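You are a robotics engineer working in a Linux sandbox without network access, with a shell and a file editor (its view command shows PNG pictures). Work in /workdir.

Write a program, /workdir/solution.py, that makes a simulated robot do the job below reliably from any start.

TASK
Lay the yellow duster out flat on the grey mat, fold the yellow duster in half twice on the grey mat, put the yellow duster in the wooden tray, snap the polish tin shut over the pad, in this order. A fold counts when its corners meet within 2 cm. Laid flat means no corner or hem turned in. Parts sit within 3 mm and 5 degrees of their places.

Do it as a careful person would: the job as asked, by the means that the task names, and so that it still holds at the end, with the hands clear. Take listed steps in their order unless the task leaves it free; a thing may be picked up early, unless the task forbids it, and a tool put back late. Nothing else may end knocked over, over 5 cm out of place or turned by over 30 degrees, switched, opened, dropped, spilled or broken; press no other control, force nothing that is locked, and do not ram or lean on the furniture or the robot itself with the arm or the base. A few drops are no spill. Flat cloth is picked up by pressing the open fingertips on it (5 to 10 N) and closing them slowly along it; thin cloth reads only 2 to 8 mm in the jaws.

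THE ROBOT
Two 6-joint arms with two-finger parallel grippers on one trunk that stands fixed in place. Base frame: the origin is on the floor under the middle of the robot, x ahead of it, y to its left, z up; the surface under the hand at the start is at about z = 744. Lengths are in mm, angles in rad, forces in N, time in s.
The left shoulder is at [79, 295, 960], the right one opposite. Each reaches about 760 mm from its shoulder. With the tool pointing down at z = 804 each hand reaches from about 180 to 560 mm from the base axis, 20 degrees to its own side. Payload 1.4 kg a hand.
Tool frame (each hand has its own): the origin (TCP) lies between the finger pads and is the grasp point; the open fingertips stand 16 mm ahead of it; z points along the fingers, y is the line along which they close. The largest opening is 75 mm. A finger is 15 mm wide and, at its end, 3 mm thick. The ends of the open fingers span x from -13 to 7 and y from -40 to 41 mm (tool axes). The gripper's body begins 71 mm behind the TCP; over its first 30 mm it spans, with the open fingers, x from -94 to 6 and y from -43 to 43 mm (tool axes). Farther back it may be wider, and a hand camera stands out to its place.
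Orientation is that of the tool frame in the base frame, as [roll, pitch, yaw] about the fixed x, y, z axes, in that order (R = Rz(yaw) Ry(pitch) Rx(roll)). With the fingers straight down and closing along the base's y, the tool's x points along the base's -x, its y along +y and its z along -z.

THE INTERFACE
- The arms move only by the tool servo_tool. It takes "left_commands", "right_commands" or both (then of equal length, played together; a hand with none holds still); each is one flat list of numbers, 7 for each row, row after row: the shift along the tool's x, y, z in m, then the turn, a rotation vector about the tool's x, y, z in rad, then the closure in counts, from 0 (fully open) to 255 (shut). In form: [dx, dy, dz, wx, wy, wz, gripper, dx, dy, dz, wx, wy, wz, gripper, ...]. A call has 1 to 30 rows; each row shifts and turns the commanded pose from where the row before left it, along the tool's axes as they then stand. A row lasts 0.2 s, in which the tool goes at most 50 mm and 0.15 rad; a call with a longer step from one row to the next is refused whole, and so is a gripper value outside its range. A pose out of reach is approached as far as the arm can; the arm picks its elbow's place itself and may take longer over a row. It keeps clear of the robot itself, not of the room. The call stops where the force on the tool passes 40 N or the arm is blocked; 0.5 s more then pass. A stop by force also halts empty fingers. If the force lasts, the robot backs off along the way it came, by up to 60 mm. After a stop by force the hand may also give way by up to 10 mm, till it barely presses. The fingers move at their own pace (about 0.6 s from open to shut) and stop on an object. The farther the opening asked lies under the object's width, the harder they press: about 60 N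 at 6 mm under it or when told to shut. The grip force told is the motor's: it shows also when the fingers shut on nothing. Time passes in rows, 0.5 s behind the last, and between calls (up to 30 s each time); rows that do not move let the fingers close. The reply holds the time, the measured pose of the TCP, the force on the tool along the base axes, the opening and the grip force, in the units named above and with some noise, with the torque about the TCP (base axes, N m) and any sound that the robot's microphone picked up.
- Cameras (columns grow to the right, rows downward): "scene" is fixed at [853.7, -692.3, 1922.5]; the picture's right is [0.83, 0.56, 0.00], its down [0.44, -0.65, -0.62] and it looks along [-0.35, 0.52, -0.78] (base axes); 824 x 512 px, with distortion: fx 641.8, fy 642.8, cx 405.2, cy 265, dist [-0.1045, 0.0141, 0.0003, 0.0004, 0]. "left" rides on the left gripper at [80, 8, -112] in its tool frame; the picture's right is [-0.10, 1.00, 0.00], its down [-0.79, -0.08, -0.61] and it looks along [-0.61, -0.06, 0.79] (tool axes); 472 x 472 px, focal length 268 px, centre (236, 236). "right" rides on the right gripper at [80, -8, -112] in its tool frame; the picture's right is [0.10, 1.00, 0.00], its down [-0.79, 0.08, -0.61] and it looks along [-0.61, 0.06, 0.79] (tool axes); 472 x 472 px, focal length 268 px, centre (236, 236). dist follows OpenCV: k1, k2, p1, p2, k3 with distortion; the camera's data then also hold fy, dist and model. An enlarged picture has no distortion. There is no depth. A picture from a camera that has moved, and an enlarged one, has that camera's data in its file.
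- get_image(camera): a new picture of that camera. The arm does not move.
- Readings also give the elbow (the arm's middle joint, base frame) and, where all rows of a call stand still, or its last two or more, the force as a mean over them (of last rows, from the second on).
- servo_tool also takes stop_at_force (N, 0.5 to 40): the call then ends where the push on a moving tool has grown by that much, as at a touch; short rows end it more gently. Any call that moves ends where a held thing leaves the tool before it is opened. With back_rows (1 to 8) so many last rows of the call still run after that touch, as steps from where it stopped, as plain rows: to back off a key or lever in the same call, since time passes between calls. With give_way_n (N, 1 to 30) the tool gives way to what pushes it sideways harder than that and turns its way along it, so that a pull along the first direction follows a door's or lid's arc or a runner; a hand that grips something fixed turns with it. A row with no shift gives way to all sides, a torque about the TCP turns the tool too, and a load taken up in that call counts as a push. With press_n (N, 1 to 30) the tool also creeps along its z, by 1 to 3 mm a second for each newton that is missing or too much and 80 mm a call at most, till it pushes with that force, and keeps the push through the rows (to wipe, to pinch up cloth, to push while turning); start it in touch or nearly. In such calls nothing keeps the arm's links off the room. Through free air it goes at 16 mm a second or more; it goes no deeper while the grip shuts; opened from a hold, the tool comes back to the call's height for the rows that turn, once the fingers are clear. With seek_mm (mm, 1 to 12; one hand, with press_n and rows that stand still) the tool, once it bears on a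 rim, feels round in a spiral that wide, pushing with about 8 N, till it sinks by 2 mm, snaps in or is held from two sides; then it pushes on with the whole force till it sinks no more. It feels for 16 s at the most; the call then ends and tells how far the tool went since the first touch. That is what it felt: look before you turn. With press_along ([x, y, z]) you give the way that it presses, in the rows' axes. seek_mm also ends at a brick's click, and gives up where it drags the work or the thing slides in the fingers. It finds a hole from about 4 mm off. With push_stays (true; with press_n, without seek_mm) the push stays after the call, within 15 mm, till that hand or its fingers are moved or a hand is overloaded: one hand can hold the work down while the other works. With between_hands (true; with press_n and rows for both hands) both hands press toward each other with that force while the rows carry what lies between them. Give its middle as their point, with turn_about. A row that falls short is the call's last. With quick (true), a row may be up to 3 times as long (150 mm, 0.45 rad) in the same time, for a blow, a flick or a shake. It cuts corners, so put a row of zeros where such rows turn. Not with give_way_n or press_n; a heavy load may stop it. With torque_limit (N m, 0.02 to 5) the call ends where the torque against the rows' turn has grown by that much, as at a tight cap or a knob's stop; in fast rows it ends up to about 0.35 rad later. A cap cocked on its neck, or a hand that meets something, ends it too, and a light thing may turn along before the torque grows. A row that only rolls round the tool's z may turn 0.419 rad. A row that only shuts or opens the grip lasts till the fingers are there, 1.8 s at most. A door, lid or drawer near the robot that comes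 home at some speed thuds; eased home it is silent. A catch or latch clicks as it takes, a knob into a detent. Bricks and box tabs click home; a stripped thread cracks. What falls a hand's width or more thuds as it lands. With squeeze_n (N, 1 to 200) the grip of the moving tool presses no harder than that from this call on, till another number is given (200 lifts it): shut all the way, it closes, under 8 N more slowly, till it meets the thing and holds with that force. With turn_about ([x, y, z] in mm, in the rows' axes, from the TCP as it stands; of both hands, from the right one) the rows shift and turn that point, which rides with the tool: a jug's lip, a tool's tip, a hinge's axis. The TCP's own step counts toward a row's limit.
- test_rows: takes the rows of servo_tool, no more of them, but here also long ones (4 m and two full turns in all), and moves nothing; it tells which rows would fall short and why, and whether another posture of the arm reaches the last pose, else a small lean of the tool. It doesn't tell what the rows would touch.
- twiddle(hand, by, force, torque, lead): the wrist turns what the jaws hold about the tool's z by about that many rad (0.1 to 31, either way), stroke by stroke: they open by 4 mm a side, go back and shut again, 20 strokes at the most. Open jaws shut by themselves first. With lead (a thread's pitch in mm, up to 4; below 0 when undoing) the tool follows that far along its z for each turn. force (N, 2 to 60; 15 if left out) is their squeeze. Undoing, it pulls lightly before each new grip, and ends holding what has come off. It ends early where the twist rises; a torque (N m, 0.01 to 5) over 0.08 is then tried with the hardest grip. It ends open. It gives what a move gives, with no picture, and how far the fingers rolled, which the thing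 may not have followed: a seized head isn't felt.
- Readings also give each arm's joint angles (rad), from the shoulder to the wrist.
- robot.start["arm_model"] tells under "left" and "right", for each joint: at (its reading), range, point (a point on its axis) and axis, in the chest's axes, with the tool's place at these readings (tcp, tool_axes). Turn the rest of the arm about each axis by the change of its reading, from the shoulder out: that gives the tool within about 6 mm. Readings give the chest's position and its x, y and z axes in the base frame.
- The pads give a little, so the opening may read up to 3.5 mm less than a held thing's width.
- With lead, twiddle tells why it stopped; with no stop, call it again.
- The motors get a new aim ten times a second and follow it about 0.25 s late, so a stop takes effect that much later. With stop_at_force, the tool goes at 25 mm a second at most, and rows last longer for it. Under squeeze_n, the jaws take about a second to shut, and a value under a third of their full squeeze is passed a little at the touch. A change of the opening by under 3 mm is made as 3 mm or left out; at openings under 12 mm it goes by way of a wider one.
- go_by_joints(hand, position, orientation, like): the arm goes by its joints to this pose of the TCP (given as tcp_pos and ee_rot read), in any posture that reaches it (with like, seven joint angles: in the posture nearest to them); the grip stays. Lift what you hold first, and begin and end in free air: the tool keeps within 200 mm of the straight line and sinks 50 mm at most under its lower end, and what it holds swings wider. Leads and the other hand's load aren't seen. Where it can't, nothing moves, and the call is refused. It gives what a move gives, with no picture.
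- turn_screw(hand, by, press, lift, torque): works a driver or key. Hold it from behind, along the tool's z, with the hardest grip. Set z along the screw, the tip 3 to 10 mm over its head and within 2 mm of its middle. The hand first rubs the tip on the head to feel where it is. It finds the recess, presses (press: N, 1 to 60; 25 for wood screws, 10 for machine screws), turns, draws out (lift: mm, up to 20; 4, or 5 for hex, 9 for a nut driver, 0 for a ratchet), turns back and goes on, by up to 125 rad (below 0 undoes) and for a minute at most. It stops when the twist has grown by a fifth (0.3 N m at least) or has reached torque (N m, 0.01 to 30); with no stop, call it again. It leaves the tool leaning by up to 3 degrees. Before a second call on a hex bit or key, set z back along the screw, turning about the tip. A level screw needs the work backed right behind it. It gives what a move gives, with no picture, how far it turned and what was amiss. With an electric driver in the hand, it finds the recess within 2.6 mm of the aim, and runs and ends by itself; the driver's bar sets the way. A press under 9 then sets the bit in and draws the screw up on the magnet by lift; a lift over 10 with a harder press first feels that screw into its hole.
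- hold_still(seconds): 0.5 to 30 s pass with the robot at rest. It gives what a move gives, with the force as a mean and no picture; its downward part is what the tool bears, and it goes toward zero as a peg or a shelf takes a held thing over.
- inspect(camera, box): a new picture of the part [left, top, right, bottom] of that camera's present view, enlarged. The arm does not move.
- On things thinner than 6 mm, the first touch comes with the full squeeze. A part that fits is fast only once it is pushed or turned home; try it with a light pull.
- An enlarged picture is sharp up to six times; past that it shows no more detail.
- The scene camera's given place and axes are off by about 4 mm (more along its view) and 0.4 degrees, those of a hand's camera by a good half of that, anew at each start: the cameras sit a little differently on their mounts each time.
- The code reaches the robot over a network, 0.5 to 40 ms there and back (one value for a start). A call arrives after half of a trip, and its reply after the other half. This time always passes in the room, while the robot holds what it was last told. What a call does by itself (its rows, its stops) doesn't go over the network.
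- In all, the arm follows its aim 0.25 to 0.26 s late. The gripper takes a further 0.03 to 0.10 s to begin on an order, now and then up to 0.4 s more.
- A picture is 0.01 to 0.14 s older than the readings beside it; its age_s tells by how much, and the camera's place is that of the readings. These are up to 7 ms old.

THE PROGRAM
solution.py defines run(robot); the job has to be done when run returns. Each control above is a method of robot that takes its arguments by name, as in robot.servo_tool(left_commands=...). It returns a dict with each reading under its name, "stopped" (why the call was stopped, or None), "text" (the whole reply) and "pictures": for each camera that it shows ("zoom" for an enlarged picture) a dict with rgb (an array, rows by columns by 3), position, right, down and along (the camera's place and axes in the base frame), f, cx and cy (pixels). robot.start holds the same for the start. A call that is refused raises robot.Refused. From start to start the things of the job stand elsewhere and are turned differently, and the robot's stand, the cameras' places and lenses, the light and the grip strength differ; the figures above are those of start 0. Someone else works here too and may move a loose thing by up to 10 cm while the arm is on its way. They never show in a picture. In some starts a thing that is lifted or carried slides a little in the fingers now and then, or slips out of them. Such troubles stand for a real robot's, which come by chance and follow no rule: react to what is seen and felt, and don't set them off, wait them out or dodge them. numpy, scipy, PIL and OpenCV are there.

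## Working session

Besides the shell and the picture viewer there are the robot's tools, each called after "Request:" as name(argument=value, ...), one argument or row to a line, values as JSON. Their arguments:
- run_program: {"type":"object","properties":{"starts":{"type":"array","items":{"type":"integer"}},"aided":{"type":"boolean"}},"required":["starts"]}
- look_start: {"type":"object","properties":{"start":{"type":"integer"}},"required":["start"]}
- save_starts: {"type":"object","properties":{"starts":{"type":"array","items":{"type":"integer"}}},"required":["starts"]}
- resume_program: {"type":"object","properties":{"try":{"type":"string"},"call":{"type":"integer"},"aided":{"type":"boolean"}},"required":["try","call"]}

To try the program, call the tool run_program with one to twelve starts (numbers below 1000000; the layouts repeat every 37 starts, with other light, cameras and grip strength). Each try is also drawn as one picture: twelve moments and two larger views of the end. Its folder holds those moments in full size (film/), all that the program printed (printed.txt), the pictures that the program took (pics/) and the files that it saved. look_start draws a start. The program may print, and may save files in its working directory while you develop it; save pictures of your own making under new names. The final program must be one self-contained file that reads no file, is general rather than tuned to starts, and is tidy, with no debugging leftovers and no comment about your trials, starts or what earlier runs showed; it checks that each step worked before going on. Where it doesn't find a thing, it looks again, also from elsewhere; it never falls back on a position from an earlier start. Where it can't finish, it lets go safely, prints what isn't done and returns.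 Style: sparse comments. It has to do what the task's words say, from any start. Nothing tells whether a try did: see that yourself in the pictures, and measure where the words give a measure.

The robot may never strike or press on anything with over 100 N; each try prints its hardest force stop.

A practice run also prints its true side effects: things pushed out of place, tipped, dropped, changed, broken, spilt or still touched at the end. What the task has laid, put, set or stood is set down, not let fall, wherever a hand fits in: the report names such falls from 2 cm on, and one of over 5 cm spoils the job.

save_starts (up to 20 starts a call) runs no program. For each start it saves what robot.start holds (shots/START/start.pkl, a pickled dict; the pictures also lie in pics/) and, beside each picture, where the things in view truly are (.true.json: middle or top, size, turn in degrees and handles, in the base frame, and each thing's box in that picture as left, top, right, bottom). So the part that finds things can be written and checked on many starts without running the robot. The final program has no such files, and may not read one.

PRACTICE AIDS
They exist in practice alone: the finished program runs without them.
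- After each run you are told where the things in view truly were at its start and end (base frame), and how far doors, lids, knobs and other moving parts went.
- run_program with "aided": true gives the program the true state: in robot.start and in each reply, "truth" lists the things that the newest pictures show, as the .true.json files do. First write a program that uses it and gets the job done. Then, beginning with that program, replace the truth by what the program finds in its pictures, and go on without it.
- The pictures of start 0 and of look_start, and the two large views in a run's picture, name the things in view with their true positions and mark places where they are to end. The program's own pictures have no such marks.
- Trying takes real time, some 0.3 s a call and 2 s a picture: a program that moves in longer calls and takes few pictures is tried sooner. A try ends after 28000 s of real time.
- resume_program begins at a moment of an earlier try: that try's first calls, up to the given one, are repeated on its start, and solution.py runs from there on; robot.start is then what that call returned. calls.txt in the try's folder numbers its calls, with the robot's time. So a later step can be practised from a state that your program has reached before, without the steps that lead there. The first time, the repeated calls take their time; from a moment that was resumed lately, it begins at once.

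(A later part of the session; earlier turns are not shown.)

View /workdir/view/b.jpg

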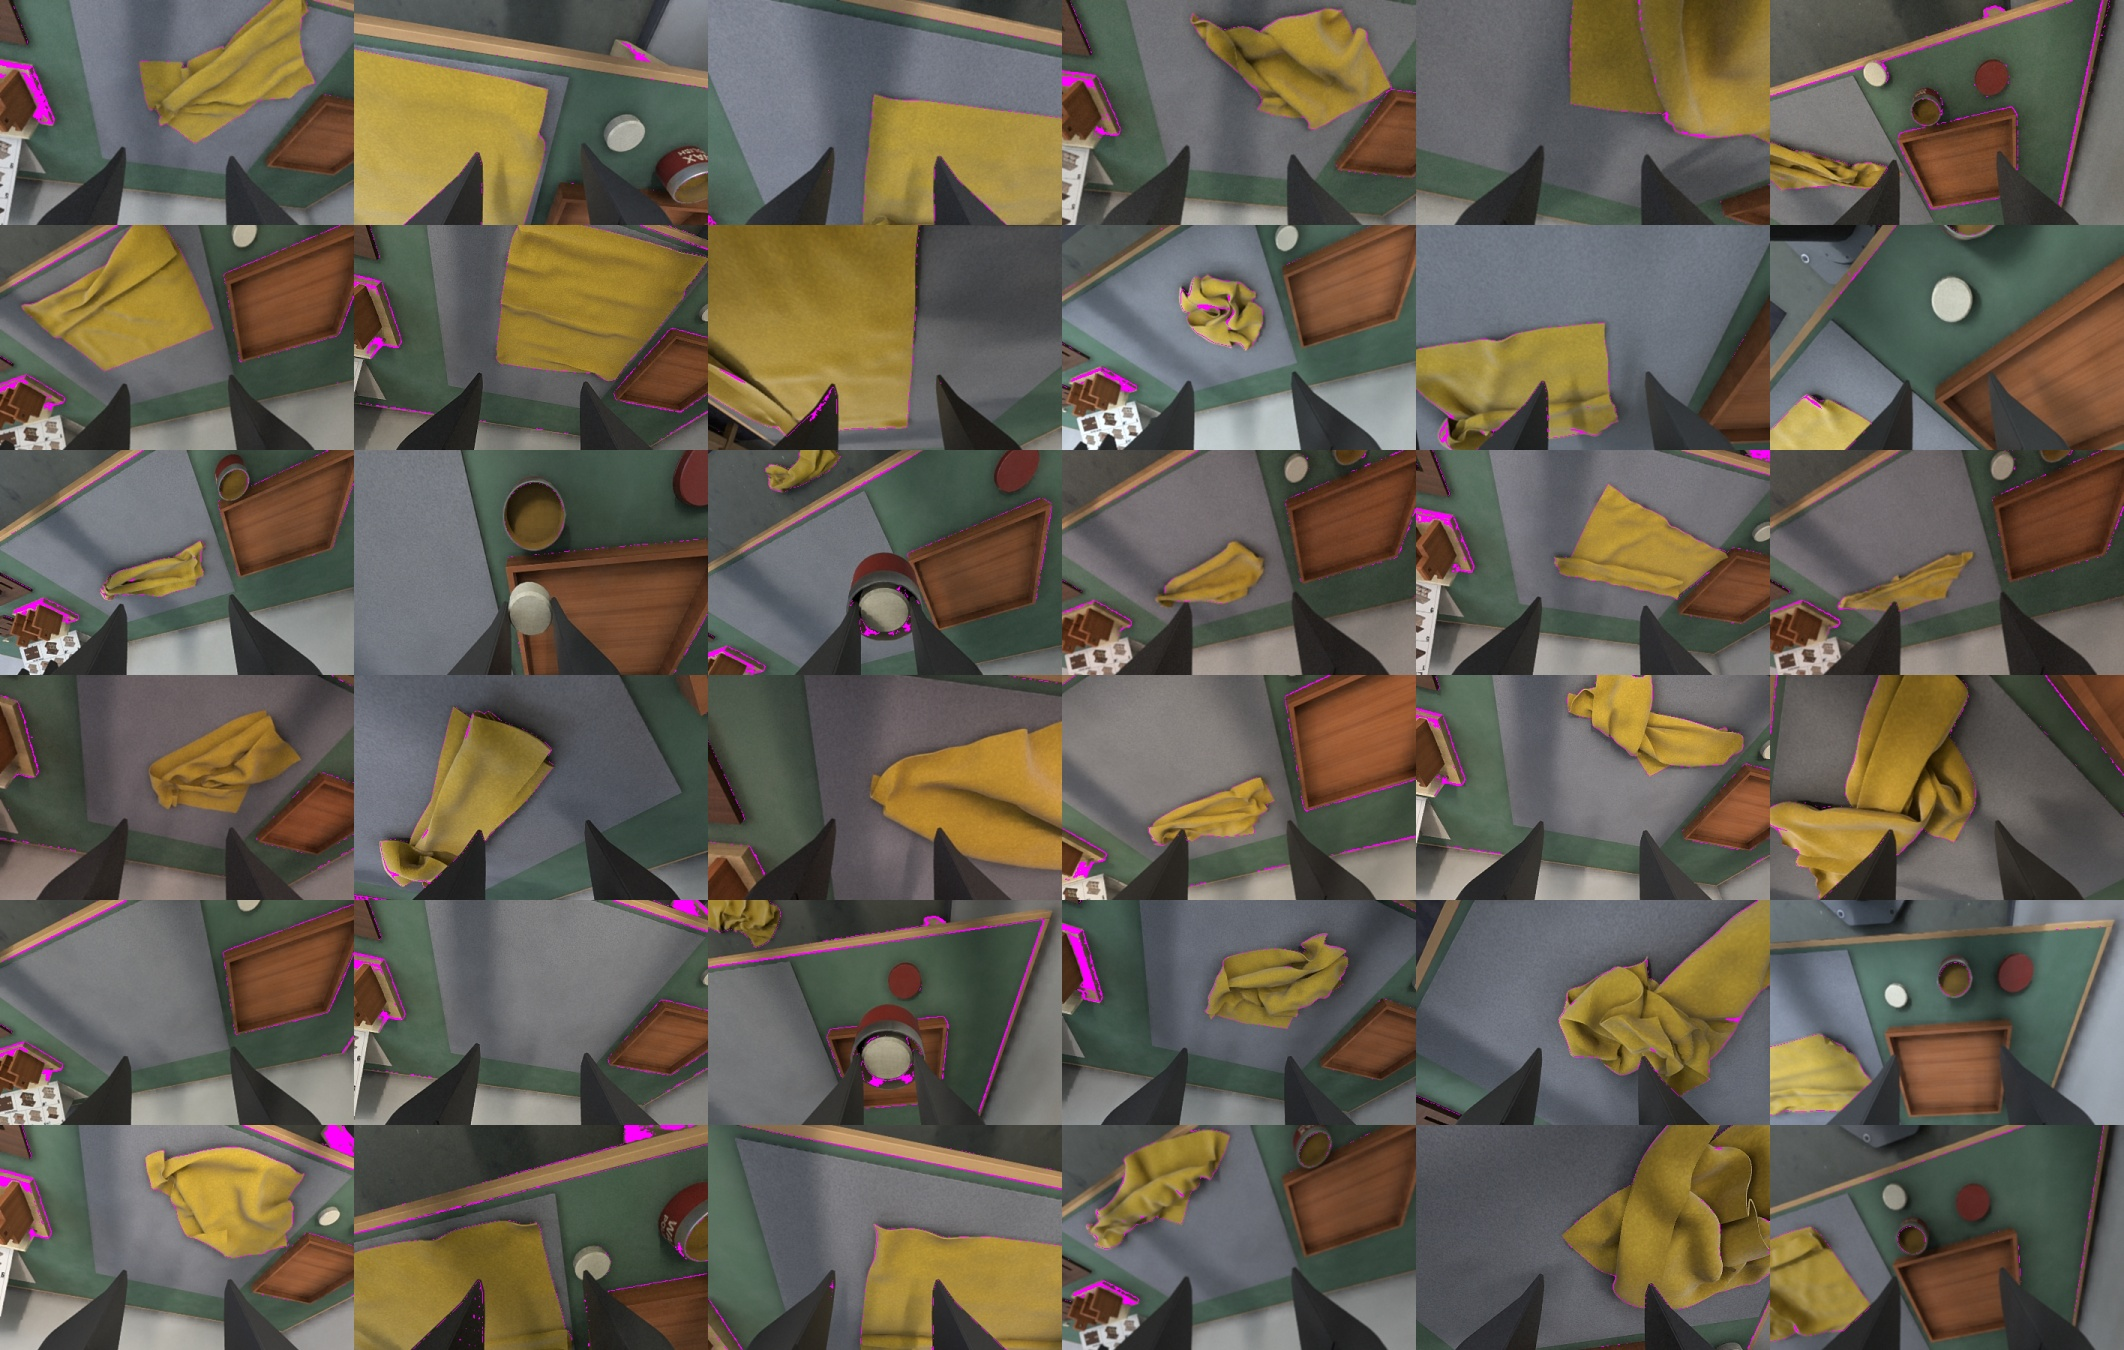

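```bash
cd /workdir && wc -l src/*.py dev/*.py && cat src/00_geometry.py src/10_camera.py src/20_rig.py
```

```text
   151 src/00_geometry.py
   198 src/10_camera.py
   186 src/20_rig.py
   132 src/30_outline.py
   107 src/40_bench.py
   192 src/50_hands.py
   300 src/60_duster.py
   190 src/70_tin.py
    29 src/80_run.py
    50 dev/base0.py
   122 dev/base1.py
    27 dev/camerr.py
    19 dev/col.py
    97 dev/debug.py
    18 dev/e1.py
    30 dev/e2.py
    42 dev/e3.py
    15 dev/kin0.py
     5 dev/lib.py
    17 dev/mont.py
    10 dev/mt.py
     5 dev/plan.py
    65 dev/reg.py
    19 dev/reg2.py
    31 dev/reg3.py
    27 dev/seq.py
     8 dev/t1.py
    20 dev/t10.py
    14 dev/t11.py
    19 dev/t2.py
    19 dev/t20.py
    25 dev/t3.py
    20 dev/t4.py
    10 dev/t5.py
    15 dev/t6.py
     8 dev/t7.py
    25 dev/t8.py
    16 dev/t9.py
    52 dev/x1.py
    26 dev/x10.py
    36 dev/x11.py
    35 dev/x12.py
    66 dev/x13.py
    32 dev/x2.py
    35 dev/x3.py
   103 dev/x4.py
    22 dev/x5.py
   147 dev/x6.py
    48 dev/x7.py
    31 dev/x8.py
     7 dev/x9.py
  2923 total
"""Lay out, fold and stow the duster, then snap the polish tin shut over its pad.

Lengths are in mm. A pose is (tip, R): the point between the fingertips and the tool's axes.
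"""
import itertools

import cv2
import numpy as np
from scipy.ndimage import gaussian_filter1d, map_coordinates
from scipy.optimize import least_squares
from scipy.spatial.transform import Rotation

LEFT, RIGHT = HANDS = ('left', 'right')
TABLE_Z, MAT_Z = 740.0, 744.0
MAT_HALF = np.array([240.0, 250.0])
SIDE = 348.0
ARM_BASE = {LEFT: np.array([60.0, 300.0, 960.0]), RIGHT: np.array([60.0, -300.0, 960.0])}
TIP = np.array([0.0, 0.0, 16.0])
UP = np.array([0.0, 0.0, 1.0])
FULL_GAP = 75.0


class Setback(Exception):
    """A step did not work; it may be tried again."""


# ---------------------------------------------------------------- geometry

def vec(*values):
    return np.array(values, float)


def at(point, z):
    return vec(point[0], point[1], z)


def norm(v):
    return float(np.linalg.norm(v))


def unit(v):
    return v / (norm(v) + 1e-9)


def heading(v):
    return float(np.arctan2(v[1], v[0]))


def toward(angle):
    return vec(np.cos(angle), np.sin(angle))


def across(v):
    return vec(-v[1], v[0])


def wrap(angle, period=2 * np.pi):
    return (angle + period / 2) % period - period / 2


def turn(rotvec):
    return cv2.Rodrigues(np.asarray(rotvec, float))[0]


def turn_between(R0, R1):
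    return Rotation.from_matrix(R0.T @ R1).as_rotvec()


def tool(azimuth, tilt=0.0):
    """Fingers down, leaning toward the azimuth and closing across it."""
    return turn([0, 0, azimuth]) @ turn([0, np.pi - tilt, 0])


def bearing(hand, point):
    return heading(point[:2] - ARM_BASE[hand][:2])


def attitude(hand, tip, R):
    """R as a lean (a level rotation vector) and an azimuth within half a turn of the arm's bearing."""
    lean = unit(np.cross(-UP, R[:, 2])) * np.arccos(np.clip(-R[2, 2], -1, 1))
    ahead = bearing(hand, tip)
    return vec(lean[0], lean[1], ahead + wrap(heading(-turn(-lean) @ R[:, 0]) - ahead))


def from_attitude(angles):
    return turn(at(angles, 0)) @ tool(angles[2])


def posture(hand, tip, R):
    """A point on each joint's axis, the axes, and the margin to the arm's limits."""
    upper, fore, link = 264.0, 252.2, 74.0
    wrist = tip - R @ (TIP + [44, 0, 166.3])
    swing = bearing(hand, wrist)
    plane = turn([0, 0, swing])
    out, hinge = plane[:, 0], plane[:, 1]
    M = plane.T @ R
    pitch = np.arctan2(M[0, 2], M[2, 2]) % (2 * np.pi)
    yaw, roll = np.arcsin(np.clip(-M[1, 2], -1, 1)), np.arctan2(M[1, 0], M[1, 1])
    shoulder = ARM_BASE[hand] + 20 * out
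    knuckle = wrist - link * (np.sin(pitch) * out + np.cos(pitch) * UP)
    span = knuckle - shoulder
    bend = np.arccos(np.clip((span @ span - upper ** 2 - fore ** 2) / (2 * upper * fore), -1, 1))
    lift = np.arctan2(span @ out, span[2]) - np.arctan2(fore * np.sin(bend), upper + fore * np.cos(bend))
    elbow = shoulder + upper * (np.sin(lift) * out + np.cos(lift) * UP)
    bend += 0.2402
    margin = min((upper + fore - 4 - norm(span)) / 200, 2.06 - lift, lift + 1.536, 3.054 - bend,
                 1.536 - abs(pitch - lift - bend), 1.536 - abs(yaw), 2.06 - abs(roll), 1.45 - abs(swing),
                 (norm((wrist - shoulder)[:2]) - 70) / 100)
    points = [ARM_BASE[hand], shoulder, elbow, knuckle, wrist, wrist]
    axes = [UP, hinge, hinge, hinge, np.cos(pitch) * out - np.sin(pitch) * UP, R[:, 2]]
    return points, axes, margin


def balls(hand, tip, R):
    """Centres and radii of balls that hold the hand and the forearm."""
    _, _, elbow, knuckle, wrist, _ = posture(hand, tip, R)[0]
    parts = np.array([(-5, 0, -35, 32), (-44, 0, -120, 68), (65, 0, -130, 42), (-44, 0, -180, 52)], float)
    arm = [knuckle + share * (elbow - knuckle) for share in (0, 0.25, 0.5, 0.75, 1)]
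    return np.vstack([tip + parts[:, :3] @ R.T, arm]), np.r_[parts[:, 3], [52] * len(arm)]


def clearance(poses):
    """The room between the two arms."""
    (left, left_radii), (right, right_radii) = (balls(hand, *poses[hand][:2]) for hand in HANDS)
    return (np.linalg.norm(left[:, None] - right, axis=2) - left_radii[:, None] - right_radii).min()


def with_offsets(hand, tip, R, offsets):
    """The pose that results from turning each joint by its offset."""
    points, axes, _ = posture(hand, tip, R)
    for point, axis, offset in reversed(list(zip(points, axes, offsets))):
        step = turn(axis * offset)
        tip, R = point + step @ (tip - point), step @ R
    return tip, R


class Frame:
    """A place and a turn on the table."""

    def __init__(self, origin, yaw):
        self.origin, self.yaw = np.array(origin[:2], float), float(yaw)
        self.x = toward(yaw)
        self.y = across(self.x)

    def world(self, local):
        return self.origin + np.asarray(local, float) @ np.array([self.x, self.y])

    def local(self, world):
        return (np.asarray(world, float)[..., :2] - self.origin) @ np.array([self.x, self.y]).T


# ---------------------------------------------------------------- pictures

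class View:
    """A picture with its camera."""

    def __init__(self, picture):
        self.rgb = picture['rgb']
        self.position = np.array(picture['position'], float)
        self.axes = np.array([picture['right'], picture['down'], picture['along']], float)
        self.focal = vec(picture['f'], picture.get('fy', picture['f']))
        self.centre = vec(picture['cx'], picture['cy']) - 0.5
        self.dist = list(picture.get('dist', (0, 0)))[:2]
        self.hidden = np.zeros(self.rgb.shape[:2], bool)
        logs = np.log(cv2.GaussianBlur(self.rgb.astype(np.float32), (0, 0), 0.8) + 4)
        self.red, self.blue, self.light = logs[..., 0] - logs[..., 1], logs[..., 2] - logs[..., 1], logs[..., 1]

    def moved(self, rotation, pivot, shift):
        other = object.__new__(View)
        other.__dict__.update(self.__dict__)
        other.position = pivot + rotation @ (self.position - pivot) + shift
        other.axes = self.axes @ rotation.T
        return other

    def stretch(self, flat):
        r2 = np.minimum((flat ** 2).sum(-1, keepdims=True), 2)
        return 1 + self.dist[0] * r2 + self.dist[1] * r2 ** 2

    def project(self, points):
        local = (np.asarray(points, float) - self.position) @ self.axes.T
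        flat = local[..., :2] / np.maximum(local[..., 2:], 1)
        return flat * self.stretch(flat) * self.focal + self.centre

    def rays(self, pixels):
        seen = flat = (np.asarray(pixels, float) - self.centre) / self.focal
        for _ in range(4):
            flat = seen / self.stretch(flat)
        return flat @ self.axes[:2] + self.axes[2]

    def ground(self, pixels, z):
        rays = self.rays(pixels)
        return (self.position + rays * (z - self.position[2]) / rays[..., 2:])[..., :2]

    def sample(self, image, points):
        """The image's values where a grid of points appears; nan outside the picture."""
        pixels = np.clip(self.project(points), -9, 9999).astype(np.float32)
        return cv2.remap(image.astype(np.float32), pixels, None, cv2.INTER_LINEAR, borderValue=np.nan)

    def hide(self, points, margin):
        """Marks the convex body with these corners as standing in the way."""
        depth = (points - self.position) @ self.axes[2] - 10
        front, back = points[depth > 0], points[depth <= 0]
        if len(front):
            share = depth[depth > 0][:, None] / (depth[depth > 0][:, None] - depth[depth <= 0])
            cut = front[:, None] + share[..., None] * (back - front[:, None])
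            hull = cv2.convexHull(np.round(self.project(np.vstack([front, *cut]))).astype(np.int32))
            body = np.zeros(self.hidden.shape, np.uint8)
            cv2.fillConvexPoly(body, hull, 1)
            self.hidden |= grown(body, margin)

    def yellow(self):
        return (self.blue < -0.33) & (self.red < -0.55 * self.blue) & (self.red > -0.02)

    def green(self):
        return (self.red < -0.11) & (self.blue < -0.03)

    def grey(self):
        return (abs(self.red) < 0.13) & (self.blue > -0.06) & (self.blue < 0.25)

    def wooden(self):
        return (self.red > 0.22) & (self.red > -0.65 * self.blue) & (self.red < -2 * self.blue)

    def crimson(self):
        return (self.red > 0.3) & (self.red > -2 * self.blue)

    def shine(self):
        """How much lighter each place is than the table top."""
        green = self.green()
        return self.light - np.median(self.light[green] if green.any() else self.light)

    def cream(self, least=0.4):
        return (self.red > -0.08) & (self.red < 0.22) & (self.blue > -0.33) & (self.blue < -0.01) & (self.shine() > least)

    def inside_tin(self):
        return self.yellow() | self.cream() | (self.shine() < -0.8) & ~self.green() & ~self.crimson()


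def disc(radius):
    return cv2.getStructuringElement(cv2.MORPH_ELLIPSE, (2 * int(radius) + 1,) * 2)


def grown(mask, radius):
    return cv2.dilate(mask.astype(np.uint8), disc(radius)) > 0


def shrunk(mask, radius):
    return cv2.erode(mask.astype(np.uint8), disc(radius)) > 0


def largest(mask):
    count, labels, stats, _ = cv2.connectedComponentsWithStats(mask.astype(np.uint8))
    return labels == 1 + np.argmax(stats[1:, cv2.CC_STAT_AREA]) if count > 1 else mask


class Grid:
    """A square top view of the table; columns run along the frame's x, rows along its y."""

    def __init__(self, frame, half, cell):
        self.frame, self.cell = frame, cell
        self.ticks = np.arange(-half, half + cell / 2, cell)
        self.points = frame.world(np.dstack(np.meshgrid(self.ticks, self.ticks)))

    def level(self, z):
        return np.dstack([self.points, np.full(self.points.shape[:2], z)])

    def place(self, cells):
        return self.frame.world(self.ticks[0] + self.cell * np.asarray(cells, float))


def box_mean(image, half, cell):
    return cv2.blur(image, tuple(2 * int(round(h / cell)) + 1 for h in half), borderType=cv2.BORDER_CONSTANT)


def rough_mat(view):
    """The grey rectangle that the green table top surrounds."""
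    cell, ring = 6, 36
    green = grown(shrunk(view.green(), 3), 3)
    table = np.zeros(green.shape, np.uint8)
    if green.any():
        cv2.fillConvexPoly(table, cv2.convexHull(cv2.findNonZero(green.astype(np.uint8))), 1)
    grey = (view.grey() | view.yellow()) & (table > 0)
    share = np.prod(MAT_HALF) / np.prod(MAT_HALF + ring)
    best = (-np.inf, None)
    for yaw in np.radians(np.arange(-60, 31, 3)):
        grid = Grid(Frame((480, -100), yaw), 700, cell)
        is_green, is_grey = (np.nan_to_num(view.sample(m, grid.level(MAT_Z))) for m in (green, grey))
        inside = box_mean(is_green, MAT_HALF, cell)
        around = (box_mean(is_green, MAT_HALF + ring, cell) - share * inside) / (1 - share)
        score = around - 3 * inside + 2 * box_mean(is_grey, MAT_HALF, cell)
        row, column = np.unravel_index(np.argmax(score), score.shape)
        if score[row, column] > best[0]:
            best = (score[row, column], Frame(grid.place((column, row)), yaw))
    return best[1]


def mat_rim(mat, eye):
    """Points along the mat's outline as it appears from the eye, and their outward directions."""
    points, normals = [], []
    for axis, sign in itertools.product((0, 1), (-1, 1)):
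        normal = sign * (mat.x, mat.y)[axis]
        middle = mat.origin + normal * MAT_HALF[axis]
        z = TABLE_Z if (eye[:2] - middle) @ normal > 0 else MAT_Z
        for step in np.linspace(-1, 1, 39) * (MAT_HALF[1 - axis] - 8):
            points.append(at(middle + step * across(normal), z))
            normals.append(at(normal, 0))
    return np.array(points), np.array(normals)


def match_rim(view, mat, reach):
    """Seeks the step from grey to green within reach (px) of the mat's expected outline."""
    points, normals = mat_rim(mat, view.position)
    pixels = view.project(points)
    along = view.project(points + np.cross(UP, normals)) - pixels
    out = along[:, ::-1] * [1, -1] / (np.linalg.norm(along, axis=1, keepdims=True) + 1e-9)
    out *= np.sign(((view.project(points + normals) - pixels) * out).sum(1))[:, None]
    steps = np.arange(-reach - 3, reach + 3.1, 0.5)
    probes = pixels[:, None] + out[:, None] * steps[:, None]

    def read(image, outside=np.nan):
        return map_coordinates(image.astype(np.float32), [probes[..., 1], probes[..., 0]], order=1, cval=outside)

    tint, light = read(view.red + view.blue), read(view.light)
    fits = (read(view.grey() & ~view.hidden)[:, :-12] > 0.5) & (read(view.green())[:, 12:] > 0.5)
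    fits &= light[:, :-12] > light[:, 12:] - 0.1
    drop = np.where(fits, (tint[:, :-4] - tint[:, 4:])[:, 4:-4], 0)
    peak = drop.max(1, keepdims=True)
    weight = np.clip(drop - 0.6 * peak, 0, None) * (abs(np.arange(drop.shape[1]) - drop.argmax(1)[:, None]) < 5)
    shift = (weight * steps[6:-6]).sum(1) / (weight.sum(1) + 1e-9)
    good = (peak[:, 0] > 0.1) & ((points - view.position) @ view.axes[2] > 30)
    return good, (pixels + out * shift[:, None])[good], out[good]


def fit_to_rim(model, spread, reaches, noise):
    """Finds the parameters at which each (view, mat) of model(parameters) shows the rim where it is expected."""
    guess = np.zeros(len(spread))
    for reach in reaches:
        matches = [match_rim(view, mat, reach) for view, mat in model(guess * spread)]
        scale = max(reach / 6, noise)

        def misfit(x):
            errors = np.concatenate([((view.project(mat_rim(mat, view.position)[0][good]) - pixels) * out).sum(1)
                                     for (view, mat), (good, pixels, out) in zip(model(x * spread), matches)])
            return np.r_[np.sign(errors) * np.sqrt(np.log1p((errors / scale) ** 2)) / 2, x]

        result = least_squares(misfit, guess, max_nfev=15)
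        guess = result.x
    return guess * spread, int((abs(result.fun[:-len(spread)]) < 0.5).sum())


# ---------------------------------------------------------------- the robot

def box(xs, ys, zs):
    return np.array(list(itertools.product(xs, ys, zs)), float)


def closure(gap):
    return 255 * (1 - gap / FULL_GAP)


SHUT, OPEN = 255.0, 0.0
TRUNK_PLATE = box((-30, 175), (-410, 410), (805, 860))
HAND_BODY = box((-100, 10), (-66, 66), (-62, -200))
HAND_CAMERA = box((0, 105), (-32, 32), (-92, -150))
FINGER = np.vstack([box((-14, 8), (-1, 5), (18,)), box((-50, 8), (-1, 28), (-62,))])
EYE = vec(80, 0, -112)


class Rig:
    """The robot, with its readings corrected by what the cameras showed."""

    def __init__(self, robot):
        self.robot, self.state = robot, robot.start
        self.errors = {hand: np.zeros(15) for hand in HANDS}
        self.scene_error = np.zeros(6)
        self.scene = View(robot.start['pictures'].get('scene') or self.picture('scene'))
        self.grip = {hand: SHUT if self.state[hand + '_grasp_force'] > 5 else closure(self.gap(hand))
                     for hand in HANDS}

    def gap(self, hand):
        return float(np.clip(self.state[hand + '_finger_gap'], 0, FULL_GAP))

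    def force(self, hand):
        return np.array(self.state[hand + '_contact_force'], float)

    def torque(self, hand):
        return np.array(self.state[hand + '_torque'], float)

    def reading(self, hand):
        R = Rotation.from_euler('xyz', self.state[hand + '_ee_rot']).as_matrix()
        return self.state[hand + '_tcp_pos'] + R @ TIP, R

    def pose(self, hand):
        tip, R = with_offsets(hand, *self.reading(hand), self.errors[hand][:6])
        return tip + self.errors[hand][6:9], R

    def tip(self, hand):
        return self.pose(hand)[0]

    def as_read(self, hand, tip, R):
        return with_offsets(hand, tip - self.errors[hand][6:9], R, -self.errors[hand][:6])

    def reaches(self, hand, tip, R, margin=0.05):
        eye = tip + R @ (EYE - TIP)
        if eye[0] < 208 and eye[2] < 895 or posture(hand, tip, R)[2] < 0:
            return False
        return posture(hand, *self.as_read(hand, tip, R))[2] > margin

    def leaned(self, hand, tip, R, margin=0.05):
        """R, leaned away from the shoulder as far as it takes to reach the tip."""
        axis = at(-across(toward(bearing(hand, tip))), 0)
        for angle in np.arange(0, 1.7, 0.025):
            if self.reaches(hand, tip, turn(axis * angle) @ R, margin):
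                return turn(axis * angle) @ R
        return R

    def course(self, goals, step, rows, pace):
        """For each hand the (tip, R, grip) that lead through its goals in short steps."""
        paths = {hand: [(*self.pose(hand), self.grip[hand])] for hand in goals}
        for stage in range(max(map(len, goals.values()))):
            legs, count = {}, rows
            for hand, path in paths.items():
                goal = goals[hand][stage] if stage < len(goals[hand]) else (None, None, None)
                tip, R, grip = (old if new is None else new for old, new in zip(path[-1], goal))
                moves = goal[0] is not None or goal[1] is not None
                start = attitude(hand, *path[-1][:2])
                spin = attitude(hand, tip, self.leaned(hand, tip, R) if moves else R) - start
                legs[hand] = (path[-1][0], start, path[-1][2], tip - path[-1][0], spin, grip - path[-1][2], moves)
                count = max(count, int(np.ceil(max(norm(tip - path[-1][0]) / step, norm(spin) / 0.13) / pace)))
            for hand, (tip, start, grip, shift, spin, squeeze, moves) in legs.items():
                for share in np.arange(1, count + 1) / count:
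                    there, turned = tip + shift * share, from_attitude(start + spin * share)
                    paths[hand].append((there, self.leaned(hand, there, turned, 0.02) if moves else turned,
                                        grip + squeeze * share))
        return paths

    def move(self, goals, step=42, rows=1, rest=0, **options):
        """Takes each hand through its (tip, R, grip) goals; None keeps a part as it is."""
        goals = {hand: goal if isinstance(goal, list) else [goal] for hand, goal in goals.items()}
        pace = 3 if options.get('quick') else 1
        paths = self.course(goals, step, rows, pace)
        for hand, path in paths.items():
            if min(posture(hand, tip, R)[2] for tip, R, _ in path) < -0.2:
                raise Setback(f'the way is out of the {hand} arm\'s reach')
        read = [[(*self.as_read(hand, tip, R), grip) for tip, R, grip in path] for hand, path in paths.items()]
        commands = []
        for before, after in itertools.pairwise(zip(*read)):
            legs = [(R0, tip1 - R1 @ TIP - tip0 + R0 @ TIP, turn_between(R0, R1), np.clip(grip, 0, 255))
                    for (tip0, R0, _), (tip1, R1, grip) in zip(before, after)]
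            size = max(max(norm(shift) / 49, norm(spin) / 0.148) for _, shift, spin, _ in legs)
            parts = max(1, int(np.ceil(size / pace)))
            for part in range(parts):
                commands.append([[*(shift @ R @ turn(spin * part / parts) / parts / 1000), *(spin / parts), grip]
                                 for R, shift, spin, grip in legs])
        commands += [[[0] * 6 + row[6:] for row in commands[-1]]] * rest
        for first in range(0, len(commands), 30):
            batch = np.round(commands[first:first + 30], 6)
            self.state = self.robot.servo_tool(
                **{hand + '_commands': batch[:, i].ravel().tolist() for i, hand in enumerate(goals)}, **options)
            self.grip.update(zip(goals, batch[-1, :, 6]))
            if self.state['stopped']:
                break
        return self.state['stopped']

    def go(self, goals, **options):
        """A move through free air; it has to arrive."""
        goals = {hand: goal if isinstance(goal, list) else [goal] for hand, goal in goals.items()}
        ends = {hand: goal[-1][0] for hand, goal in goals.items() if goal[-1][0] is not None}
        for _ in range(3):
            stopped = self.move(goals, **options)
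            if not stopped and all(norm(self.tip(hand) - end) < 30 for hand, end in ends.items()):
                return
            goals = {hand: self.remaining(hand, goal) for hand, goal in goals.items()}
        raise Setback('the arm was stopped on its way')

    def remaining(self, hand, goal):
        placed = [i for i, (tip, _, _) in enumerate(goal) if tip is not None]
        return goal[min(placed, key=lambda i: norm(goal[i][0] - self.tip(hand)), default=0):]

    def settle(self, goals, within=1.5):
        for _ in range(3):
            if all(norm(self.tip(hand) - goal[0]) < within for hand, goal in goals.items()):
                break
            self.move(goals)

    def picture(self, camera, window=None):
        if window is None:
            return self.robot.get_image(camera=camera)['pictures'][camera]
        return self.robot.inspect(camera=camera, box=[int(v) for v in window])['pictures']['zoom']

    def corrected(self, view, hand, reading, errors):
        tip, R = with_offsets(hand, *reading, errors[:6])
        view = view.moved(turn(reading[1] @ errors[9:12]), view.position, reading[1] @ errors[12:])
        return view.moved(R @ reading[1].T, reading[0], tip + errors[6:9] - reading[0])

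    def look(self, camera, window=None):
        view = View(self.picture(camera, window))
        if camera == 'scene':
            view = view.moved(turn(self.scene_error[:3]), view.position, self.scene_error[3:])
        else:
            view = self.corrected(view, camera, self.reading(camera), self.errors[camera])
        return self.masked(view, camera)

    def masked(self, view, camera):
        """Marks where the robot itself stands in the picture."""
        scale = view.focal[0] / 268
        view.hide(TRUNK_PLATE, 4 * scale)
        for hand in HANDS:
            tip, R = self.pose(hand)
            parts = [(FINGER + [0, self.gap(hand) / 2, 0]) * [1, side, 1] for side in (-1, 1)] + [HAND_BODY]
            for part in parts + [HAND_CAMERA] * (hand != camera):
                view.hide(tip + (part - TIP) @ R.T, scale * (7 if hand == camera else 2))
            if hand != camera:
                cube = box(*[(-50, 50)] * 3)
                for ends in itertools.pairwise(posture(hand, tip, R)[0][:5]):
                    view.hide(np.vstack([end + cube for end in ends]), 1)
        return view

    def zoom_on(self, points):
        """The scene camera's picture of these points."""
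        pixels = self.scene.project(points)
        size = self.scene.rgb.shape[1::-1]
        low, high = np.clip(pixels.min(0), 0, np.subtract(size, 60)), np.clip(pixels.max(0), 60, size)
        return self.look('scene', [*low, *np.maximum(high, low + 60)])

    def viewpoint(self, hand, target, height, azimuth):
        """A pose from which the hand's camera, about this high above the target, sees it clear of the fingers."""
        options = itertools.product(np.arange(-0.2, 0.9, 0.05), (0.25, 0.15, 0.05), (1, 0.9, 0.8, 0.7))
        for tilt, ahead, scale in sorted(options, key=lambda o: abs(o[0] + 0.1) - 2 * o[1] - 2 * o[2]):
            R, sight = tool(azimuth, tilt), tool(azimuth, tilt + ahead)[:, 2]
            tip = target + sight * scale * height / sight[2] - R @ (EYE - TIP)
            if self.reaches(hand, tip, R, 0.08):
                return tip, R
        raise Setback('the arm cannot look there')
```

```bash
cd /workdir && cat src/30_outline.py src/40_bench.py
```

```text
# ---------------------------------------------------------------- outlines

def filled(mask):
    contours, _ = cv2.findContours(mask.astype(np.uint8), cv2.RETR_EXTERNAL, cv2.CHAIN_APPROX_NONE)
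    return cv2.drawContours(np.zeros(mask.shape, np.uint8), contours, -1, 1, cv2.FILLED) > 0


def fit_line(points):
    middle = points.mean(0)
    direction = np.linalg.svd(points - middle, full_matrices=False)[2][0]
    return middle, direction * np.sign(direction @ (points[-1] - points[0]))


def crossing(first, second):
    return first[0] + first[1] * ((second[0] - first[0]) @ across(second[1])) / (first[1] @ across(second[1]) + 1e-9)


def straight_run(points, slack=6):
    """The chord from the first point as far as the points keep to a straight line."""
    for end in range(10, len(points), 3):
        if abs((points[:end] - points[0]) @ across(unit(points[end] - points[0]))).max() > slack:
            return points[end - 3] - points[0]
    return points[-1] - points[0]


class Tip:
    """A place on the rim; its quality tells how much it looks like one of the duster's corners."""

    def __init__(self, outline, index):
        sides = [outline.rim[(index + way * np.arange(200)) % len(outline.rim)] for way in (1, -1)]
        lines = [fit_line(side[5:26]) for side in sides]
        self.point = outline.rim[index]
        self.angle = (heading(lines[1][1]) - heading(lines[0][1])) % (2 * np.pi)
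        self.inward = toward(heading(lines[0][1]) + self.angle / 2)
        self.hems = [straight_run(side) for side in sides]
        self.blunt = norm(crossing(*lines) - self.point)
        if self.blunt < 9 and abs(self.angle - np.pi / 2) < 0.45:
            self.point = crossing(*lines)
        square = np.exp(-((self.angle - np.pi / 2) / 0.35) ** 2 - (max(self.blunt - 4, 0) / 7) ** 2)
        straight = np.mean([min(norm(hem) / 120, 1) for hem in self.hems])
        self.quality = max(square * (0.4 + 0.6 * straight), float(np.interp(self.angle, (1.1, 2.6), (0.45, 0))))

    def link(self, other):
        """How likely the other tip is the next corner along one of this one's hems."""
        chord = other.point - self.point
        fits = max(np.exp(-(wrap(heading(hem) - heading(chord)) / 0.22) ** 2) * min(norm(hem) / norm(chord), 1) ** 0.5
                   for hem in self.hems)
        return self.quality * fits * np.interp(norm(chord), (120, 320, 375, 410), (0, 1, 1, 0))


class Outline:
    """Where a thing lies: of its colour in some view and of another in none."""

    CELL = 2

    def __init__(self, frame, views, colour=View.yellow, z=MAT_Z + 2, thinnest=1):
        self.grid, self.views = Grid(frame, 560, self.CELL), views
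        level = self.grid.level(z)
        seen, bare = np.zeros((2, *level.shape[:2]), bool)
        for view in views:
            thing = filled(colour(view))
            seen |= view.sample(thing, level) > 0.5
            bare |= view.sample(~thing & ~view.hidden, level) > 0.5
        self.mask = filled(largest(grown(shrunk(seen & ~bare, thinnest), thinnest)))
        self.area = self.mask.sum() * self.CELL ** 2
        if self.area < 2500:
            raise Setback('it is not in sight')
        contour = max(cv2.findContours(self.mask.astype(np.uint8), cv2.RETR_EXTERNAL, cv2.CHAIN_APPROX_NONE)[0],
                      key=len)[:, 0]
        self.rim, self.sure = self.traced(contour, grown(bare, 3)[contour[:, 1], contour[:, 0]])
        self.points = self.grid.points[self.mask]
        self.centre = self.points.mean(0)

    def traced(self, contour, sure):
        """The rim anticlockwise in steps of one cell, and where it borders on bare table."""
        rim = gaussian_filter1d(self.grid.place(contour), 1.2, axis=0, mode='wrap')
        if cv2.contourArea(rim.astype(np.float32), True) < 0:
            rim, sure = rim[::-1], sure[::-1]
        way = np.r_[0, np.cumsum(np.linalg.norm(np.diff(rim, axis=0), axis=1))]
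        steps = np.arange(0, way[-1], self.CELL)
        return np.c_[np.interp(steps, way, rim[:, 0]), np.interp(steps, way, rim[:, 1])], np.interp(steps, way, sure) > 0.5

    def strayed(self, other):
        """How far most of the rim lies from the other outline's."""
        rim = self.rim[self.sure] if self.sure.any() else self.rim
        return np.median(np.linalg.norm(rim[::4, None] - other.rim, axis=2).min(1))

    def tips(self):
        """The places where the rim sticks out, and plain places between them."""
        ahead, behind = (np.roll(self.rim, shift, 0) - self.rim for shift in (-18, 18))
        angles = (np.arctan2(behind[:, 1], behind[:, 0]) - np.arctan2(ahead[:, 1], ahead[:, 0])) % (2 * np.pi)
        free, found = self.sure & (angles < 3.4), []
        for index in np.argsort(angles):
            if free[index]:
                found.append(Tip(self, index))
                free[np.arange(index - 20, index + 21) % len(free)] = False
        return found


class Rectangle:
    """The four straight edges that fit an outline; the corners run anticlockwise from the near left one."""

    def __init__(self, outline, frame):
        rim = outline.rim
        corners = cv2.boxPoints(cv2.minAreaRect(rim.astype(np.float32))).astype(float)
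        angles = [(heading(corner - corners.mean(0)) - frame.yaw - np.pi / 2) % (2 * np.pi) for corner in corners]
        corners = corners[np.argsort(angles)]
        for slack in (30, 12, 6):
            lines = []
            for start, end in zip(corners, np.roll(corners, -1, 0)):
                along, off = ((rim - start) @ np.c_[unit(end - start), across(unit(end - start))]).T
                near = (abs(along / norm(end - start) - 0.5) < 0.42) & (abs(off) < slack)
                lines.append(fit_line(rim[near]) if near.sum() > 10 else (start, unit(end - start)))
            corners = np.array([crossing(lines[i - 1], lines[i]) for i in range(4)])
        self.corners, self.centre = corners, corners.mean(0)
        self.edges = np.roll(corners, -1, 0) - corners
        self.lengths = np.linalg.norm(self.edges, axis=1)
        self.width, self.depth = self.lengths[0::2].mean(), self.lengths[1::2].mean()
        self.yaw = heading(self.edges[1] - self.edges[3])
        border = np.vstack([corner + np.outer(np.linspace(0, 1, 60), edge) for corner, edge in zip(corners, self.edges)])
        apart = np.linalg.norm(border[:, None] - rim, axis=2)
        self.dent = max(apart.min(0).max(), apart.min(1).max())

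    def misfit(self, first, second):
        """How far the edges are from having these two lengths in turn."""
        return min(abs(self.lengths - sides).max() for sides in ([first, second] * 2, [second, first] * 2))

    def middle(self, edge):
        """An edge's middle and the direction along it."""
        return self.corners[edge] + self.edges[edge] / 2, unit(self.edges[edge])


# ---------------------------------------------------------------- the workplace

ARM_SPREAD = vec(*[0.03] * 6, *[6] * 3, *[0.004] * 3, *[2] * 3)
PARKED = {LEFT: (vec(330, 330, 1040), tool(0, 0.2), OPEN), RIGHT: (vec(330, -330, 1040), tool(0, 0.2), OPEN)}
STAY = (None, None, None)


class Bench:
    """The robot at the table, and where the mat lies."""

    def __init__(self, robot):
        self.rig = Rig(robot)
        self.mat = self.work = None
        self.usual = {}

    def find_mat(self):
        rig = self.rig
        for attempt in range(3):
            view = rig.masked(View(rig.picture('scene')), 'scene')
            rough = rough_mat(view)

            def model(x):
                return [(view.moved(turn(x[:3]), view.position, x[3:6]), Frame(rough.origin + x[6:8], rough.yaw + x[8]))]

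            fit, support = fit_to_rim(model, vec(*[0.005] * 3, *[4] * 3, 30, 30, 0.1), (14, 6, 3), 0.5)
            if support >= 25:
                rig.scene_error, self.mat = fit[:6], model(fit)[0][1]
                self.work = Frame((0, 0), self.mat.yaw)
                return
            rig.go({hand: (tip + [-70, 0, 60 * attempt], R, grip) for hand, (tip, R, grip) in PARKED.items()})
        raise Setback('the grey mat is not in sight')

    def calibrate(self):
        """Learns how each arm's readings are off, from several views of the mat's edges."""
        rig = self.rig
        tours = {LEFT: [(170, 200, 300, 0.4), (-20, 250, 240, -0.3), (60, 330, 380, 0.2), (100, 150, 400, -0.3)],
                 RIGHT: [(170, -190, 300, -0.3), (-80, -220, 240, 0.4), (130, 130, 330, 0.0), (60, -150, 420, 0.2)]}
        seen = {hand: [] for hand in HANDS}
        for stops in zip(*tours.values()):
            goals = {}
            for hand, (x, y, height, swing) in zip(tours, stops):
                target = at(self.mat.world((x, y)), MAT_Z)
                goals[hand] = (*rig.viewpoint(hand, target, height, bearing(hand, target) + swing), OPEN)
            rig.move(goals, rest=1)
            for hand in HANDS:
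                seen[hand].append((rig.masked(View(rig.picture(hand)), hand), rig.reading(hand)))
        for hand in HANDS:
            def model(x):
                return [(rig.corrected(view, hand, reading, x), self.mat) for view, reading in seen[hand]]

            errors, support = fit_to_rim(model, ARM_SPREAD, (36, 16, 6, 3), 0.7)
            note('calibrated', hand, np.degrees(errors[:6]), errors[6:9], np.degrees(errors[9:12]), errors[12:], support)
            if support < 80:
                raise Setback("the mat's edges are not in sight")
            rig.errors[hand] = self.usual[hand] = errors

    def sighted(self, hand):
        """The hand's view; the mat's edges in it tell how the arm is off in this posture."""
        rig = self.rig
        view, reading = rig.masked(View(rig.picture(hand)), hand), rig.reading(hand)

        def errors(change):
            return self.usual[hand] + np.r_[change, np.zeros(6)]

        change, support = fit_to_rim(lambda x: [(rig.corrected(view, hand, reading, errors(x)), self.mat)],
                                     vec(*[0.008] * 6, *[2] * 3), (12, 4), 0.7)
        rig.errors[hand] = self.usual[hand] #dev
        before = rig.pose(hand) #dev
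        rig.errors[hand] = errors(change * (support >= 20))
        note('  sighted', hand, support, rig.tip(hand) - before[0], 57.3 * before[1] @ turn_between(before[1], rig.pose(hand)[1]))
        return rig.corrected(view, hand, reading, rig.errors[hand])

    def on_mat(self, points, margin=0):
        return (abs(self.mat.local(points)) < MAT_HALF - margin).all()

    def clears(self, tip, R):
        """Whether the hand keeps off the mat and off what stands beside it."""
        parts = tip + (np.vstack([HAND_BODY, HAND_CAMERA]) - TIP) @ R.T
        side = self.mat.local(parts)[:, 1]
        return (parts[:, 2] - MAT_Z > np.select([side > MAT_HALF[1] + 15, side < -MAT_HALF[1] - 55], [42, 155], 8)).all()

    def overlook(self, hand, point, height=420):
        target = at(point, MAT_Z)
        return (*self.rig.viewpoint(hand, target, height, bearing(hand, target) / 2), OPEN)

    def scene_view(self, xs=(-300, 300), ys=(-290, 520)):
        return self.rig.zoom_on([at(self.mat.world(corner), MAT_Z) for corner in itertools.product(xs, ys)])

    def press(self, hand, goal=STAY, rows=5, force=8, **options):
        """Presses straight down while the rows run."""
        down = [round(float(v), 3) for v in -UP @ self.rig.pose(hand)[1]]
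        return self.rig.move({hand: goal}, rows=rows, press_n=force, press_along=down, **options)

    def touch(self, hand, force=8):
        """Sinks until the fingertips bear on something, and tells at what height."""
        for _ in range(4):
            before = self.rig.tip(hand)[2]
            self.press(hand, force=force)
            if self.rig.force(hand)[2] > force / 2 or abs(self.rig.tip(hand)[2] - before) < 1:
                break
        return self.rig.tip(hand)[2]

    def park(self, hands=HANDS):
        rig = self.rig
        rig.go({hand: [(at(rig.tip(hand), max(rig.tip(hand)[2], 900)), None, None), PARKED[hand]] for hand in hands})
```

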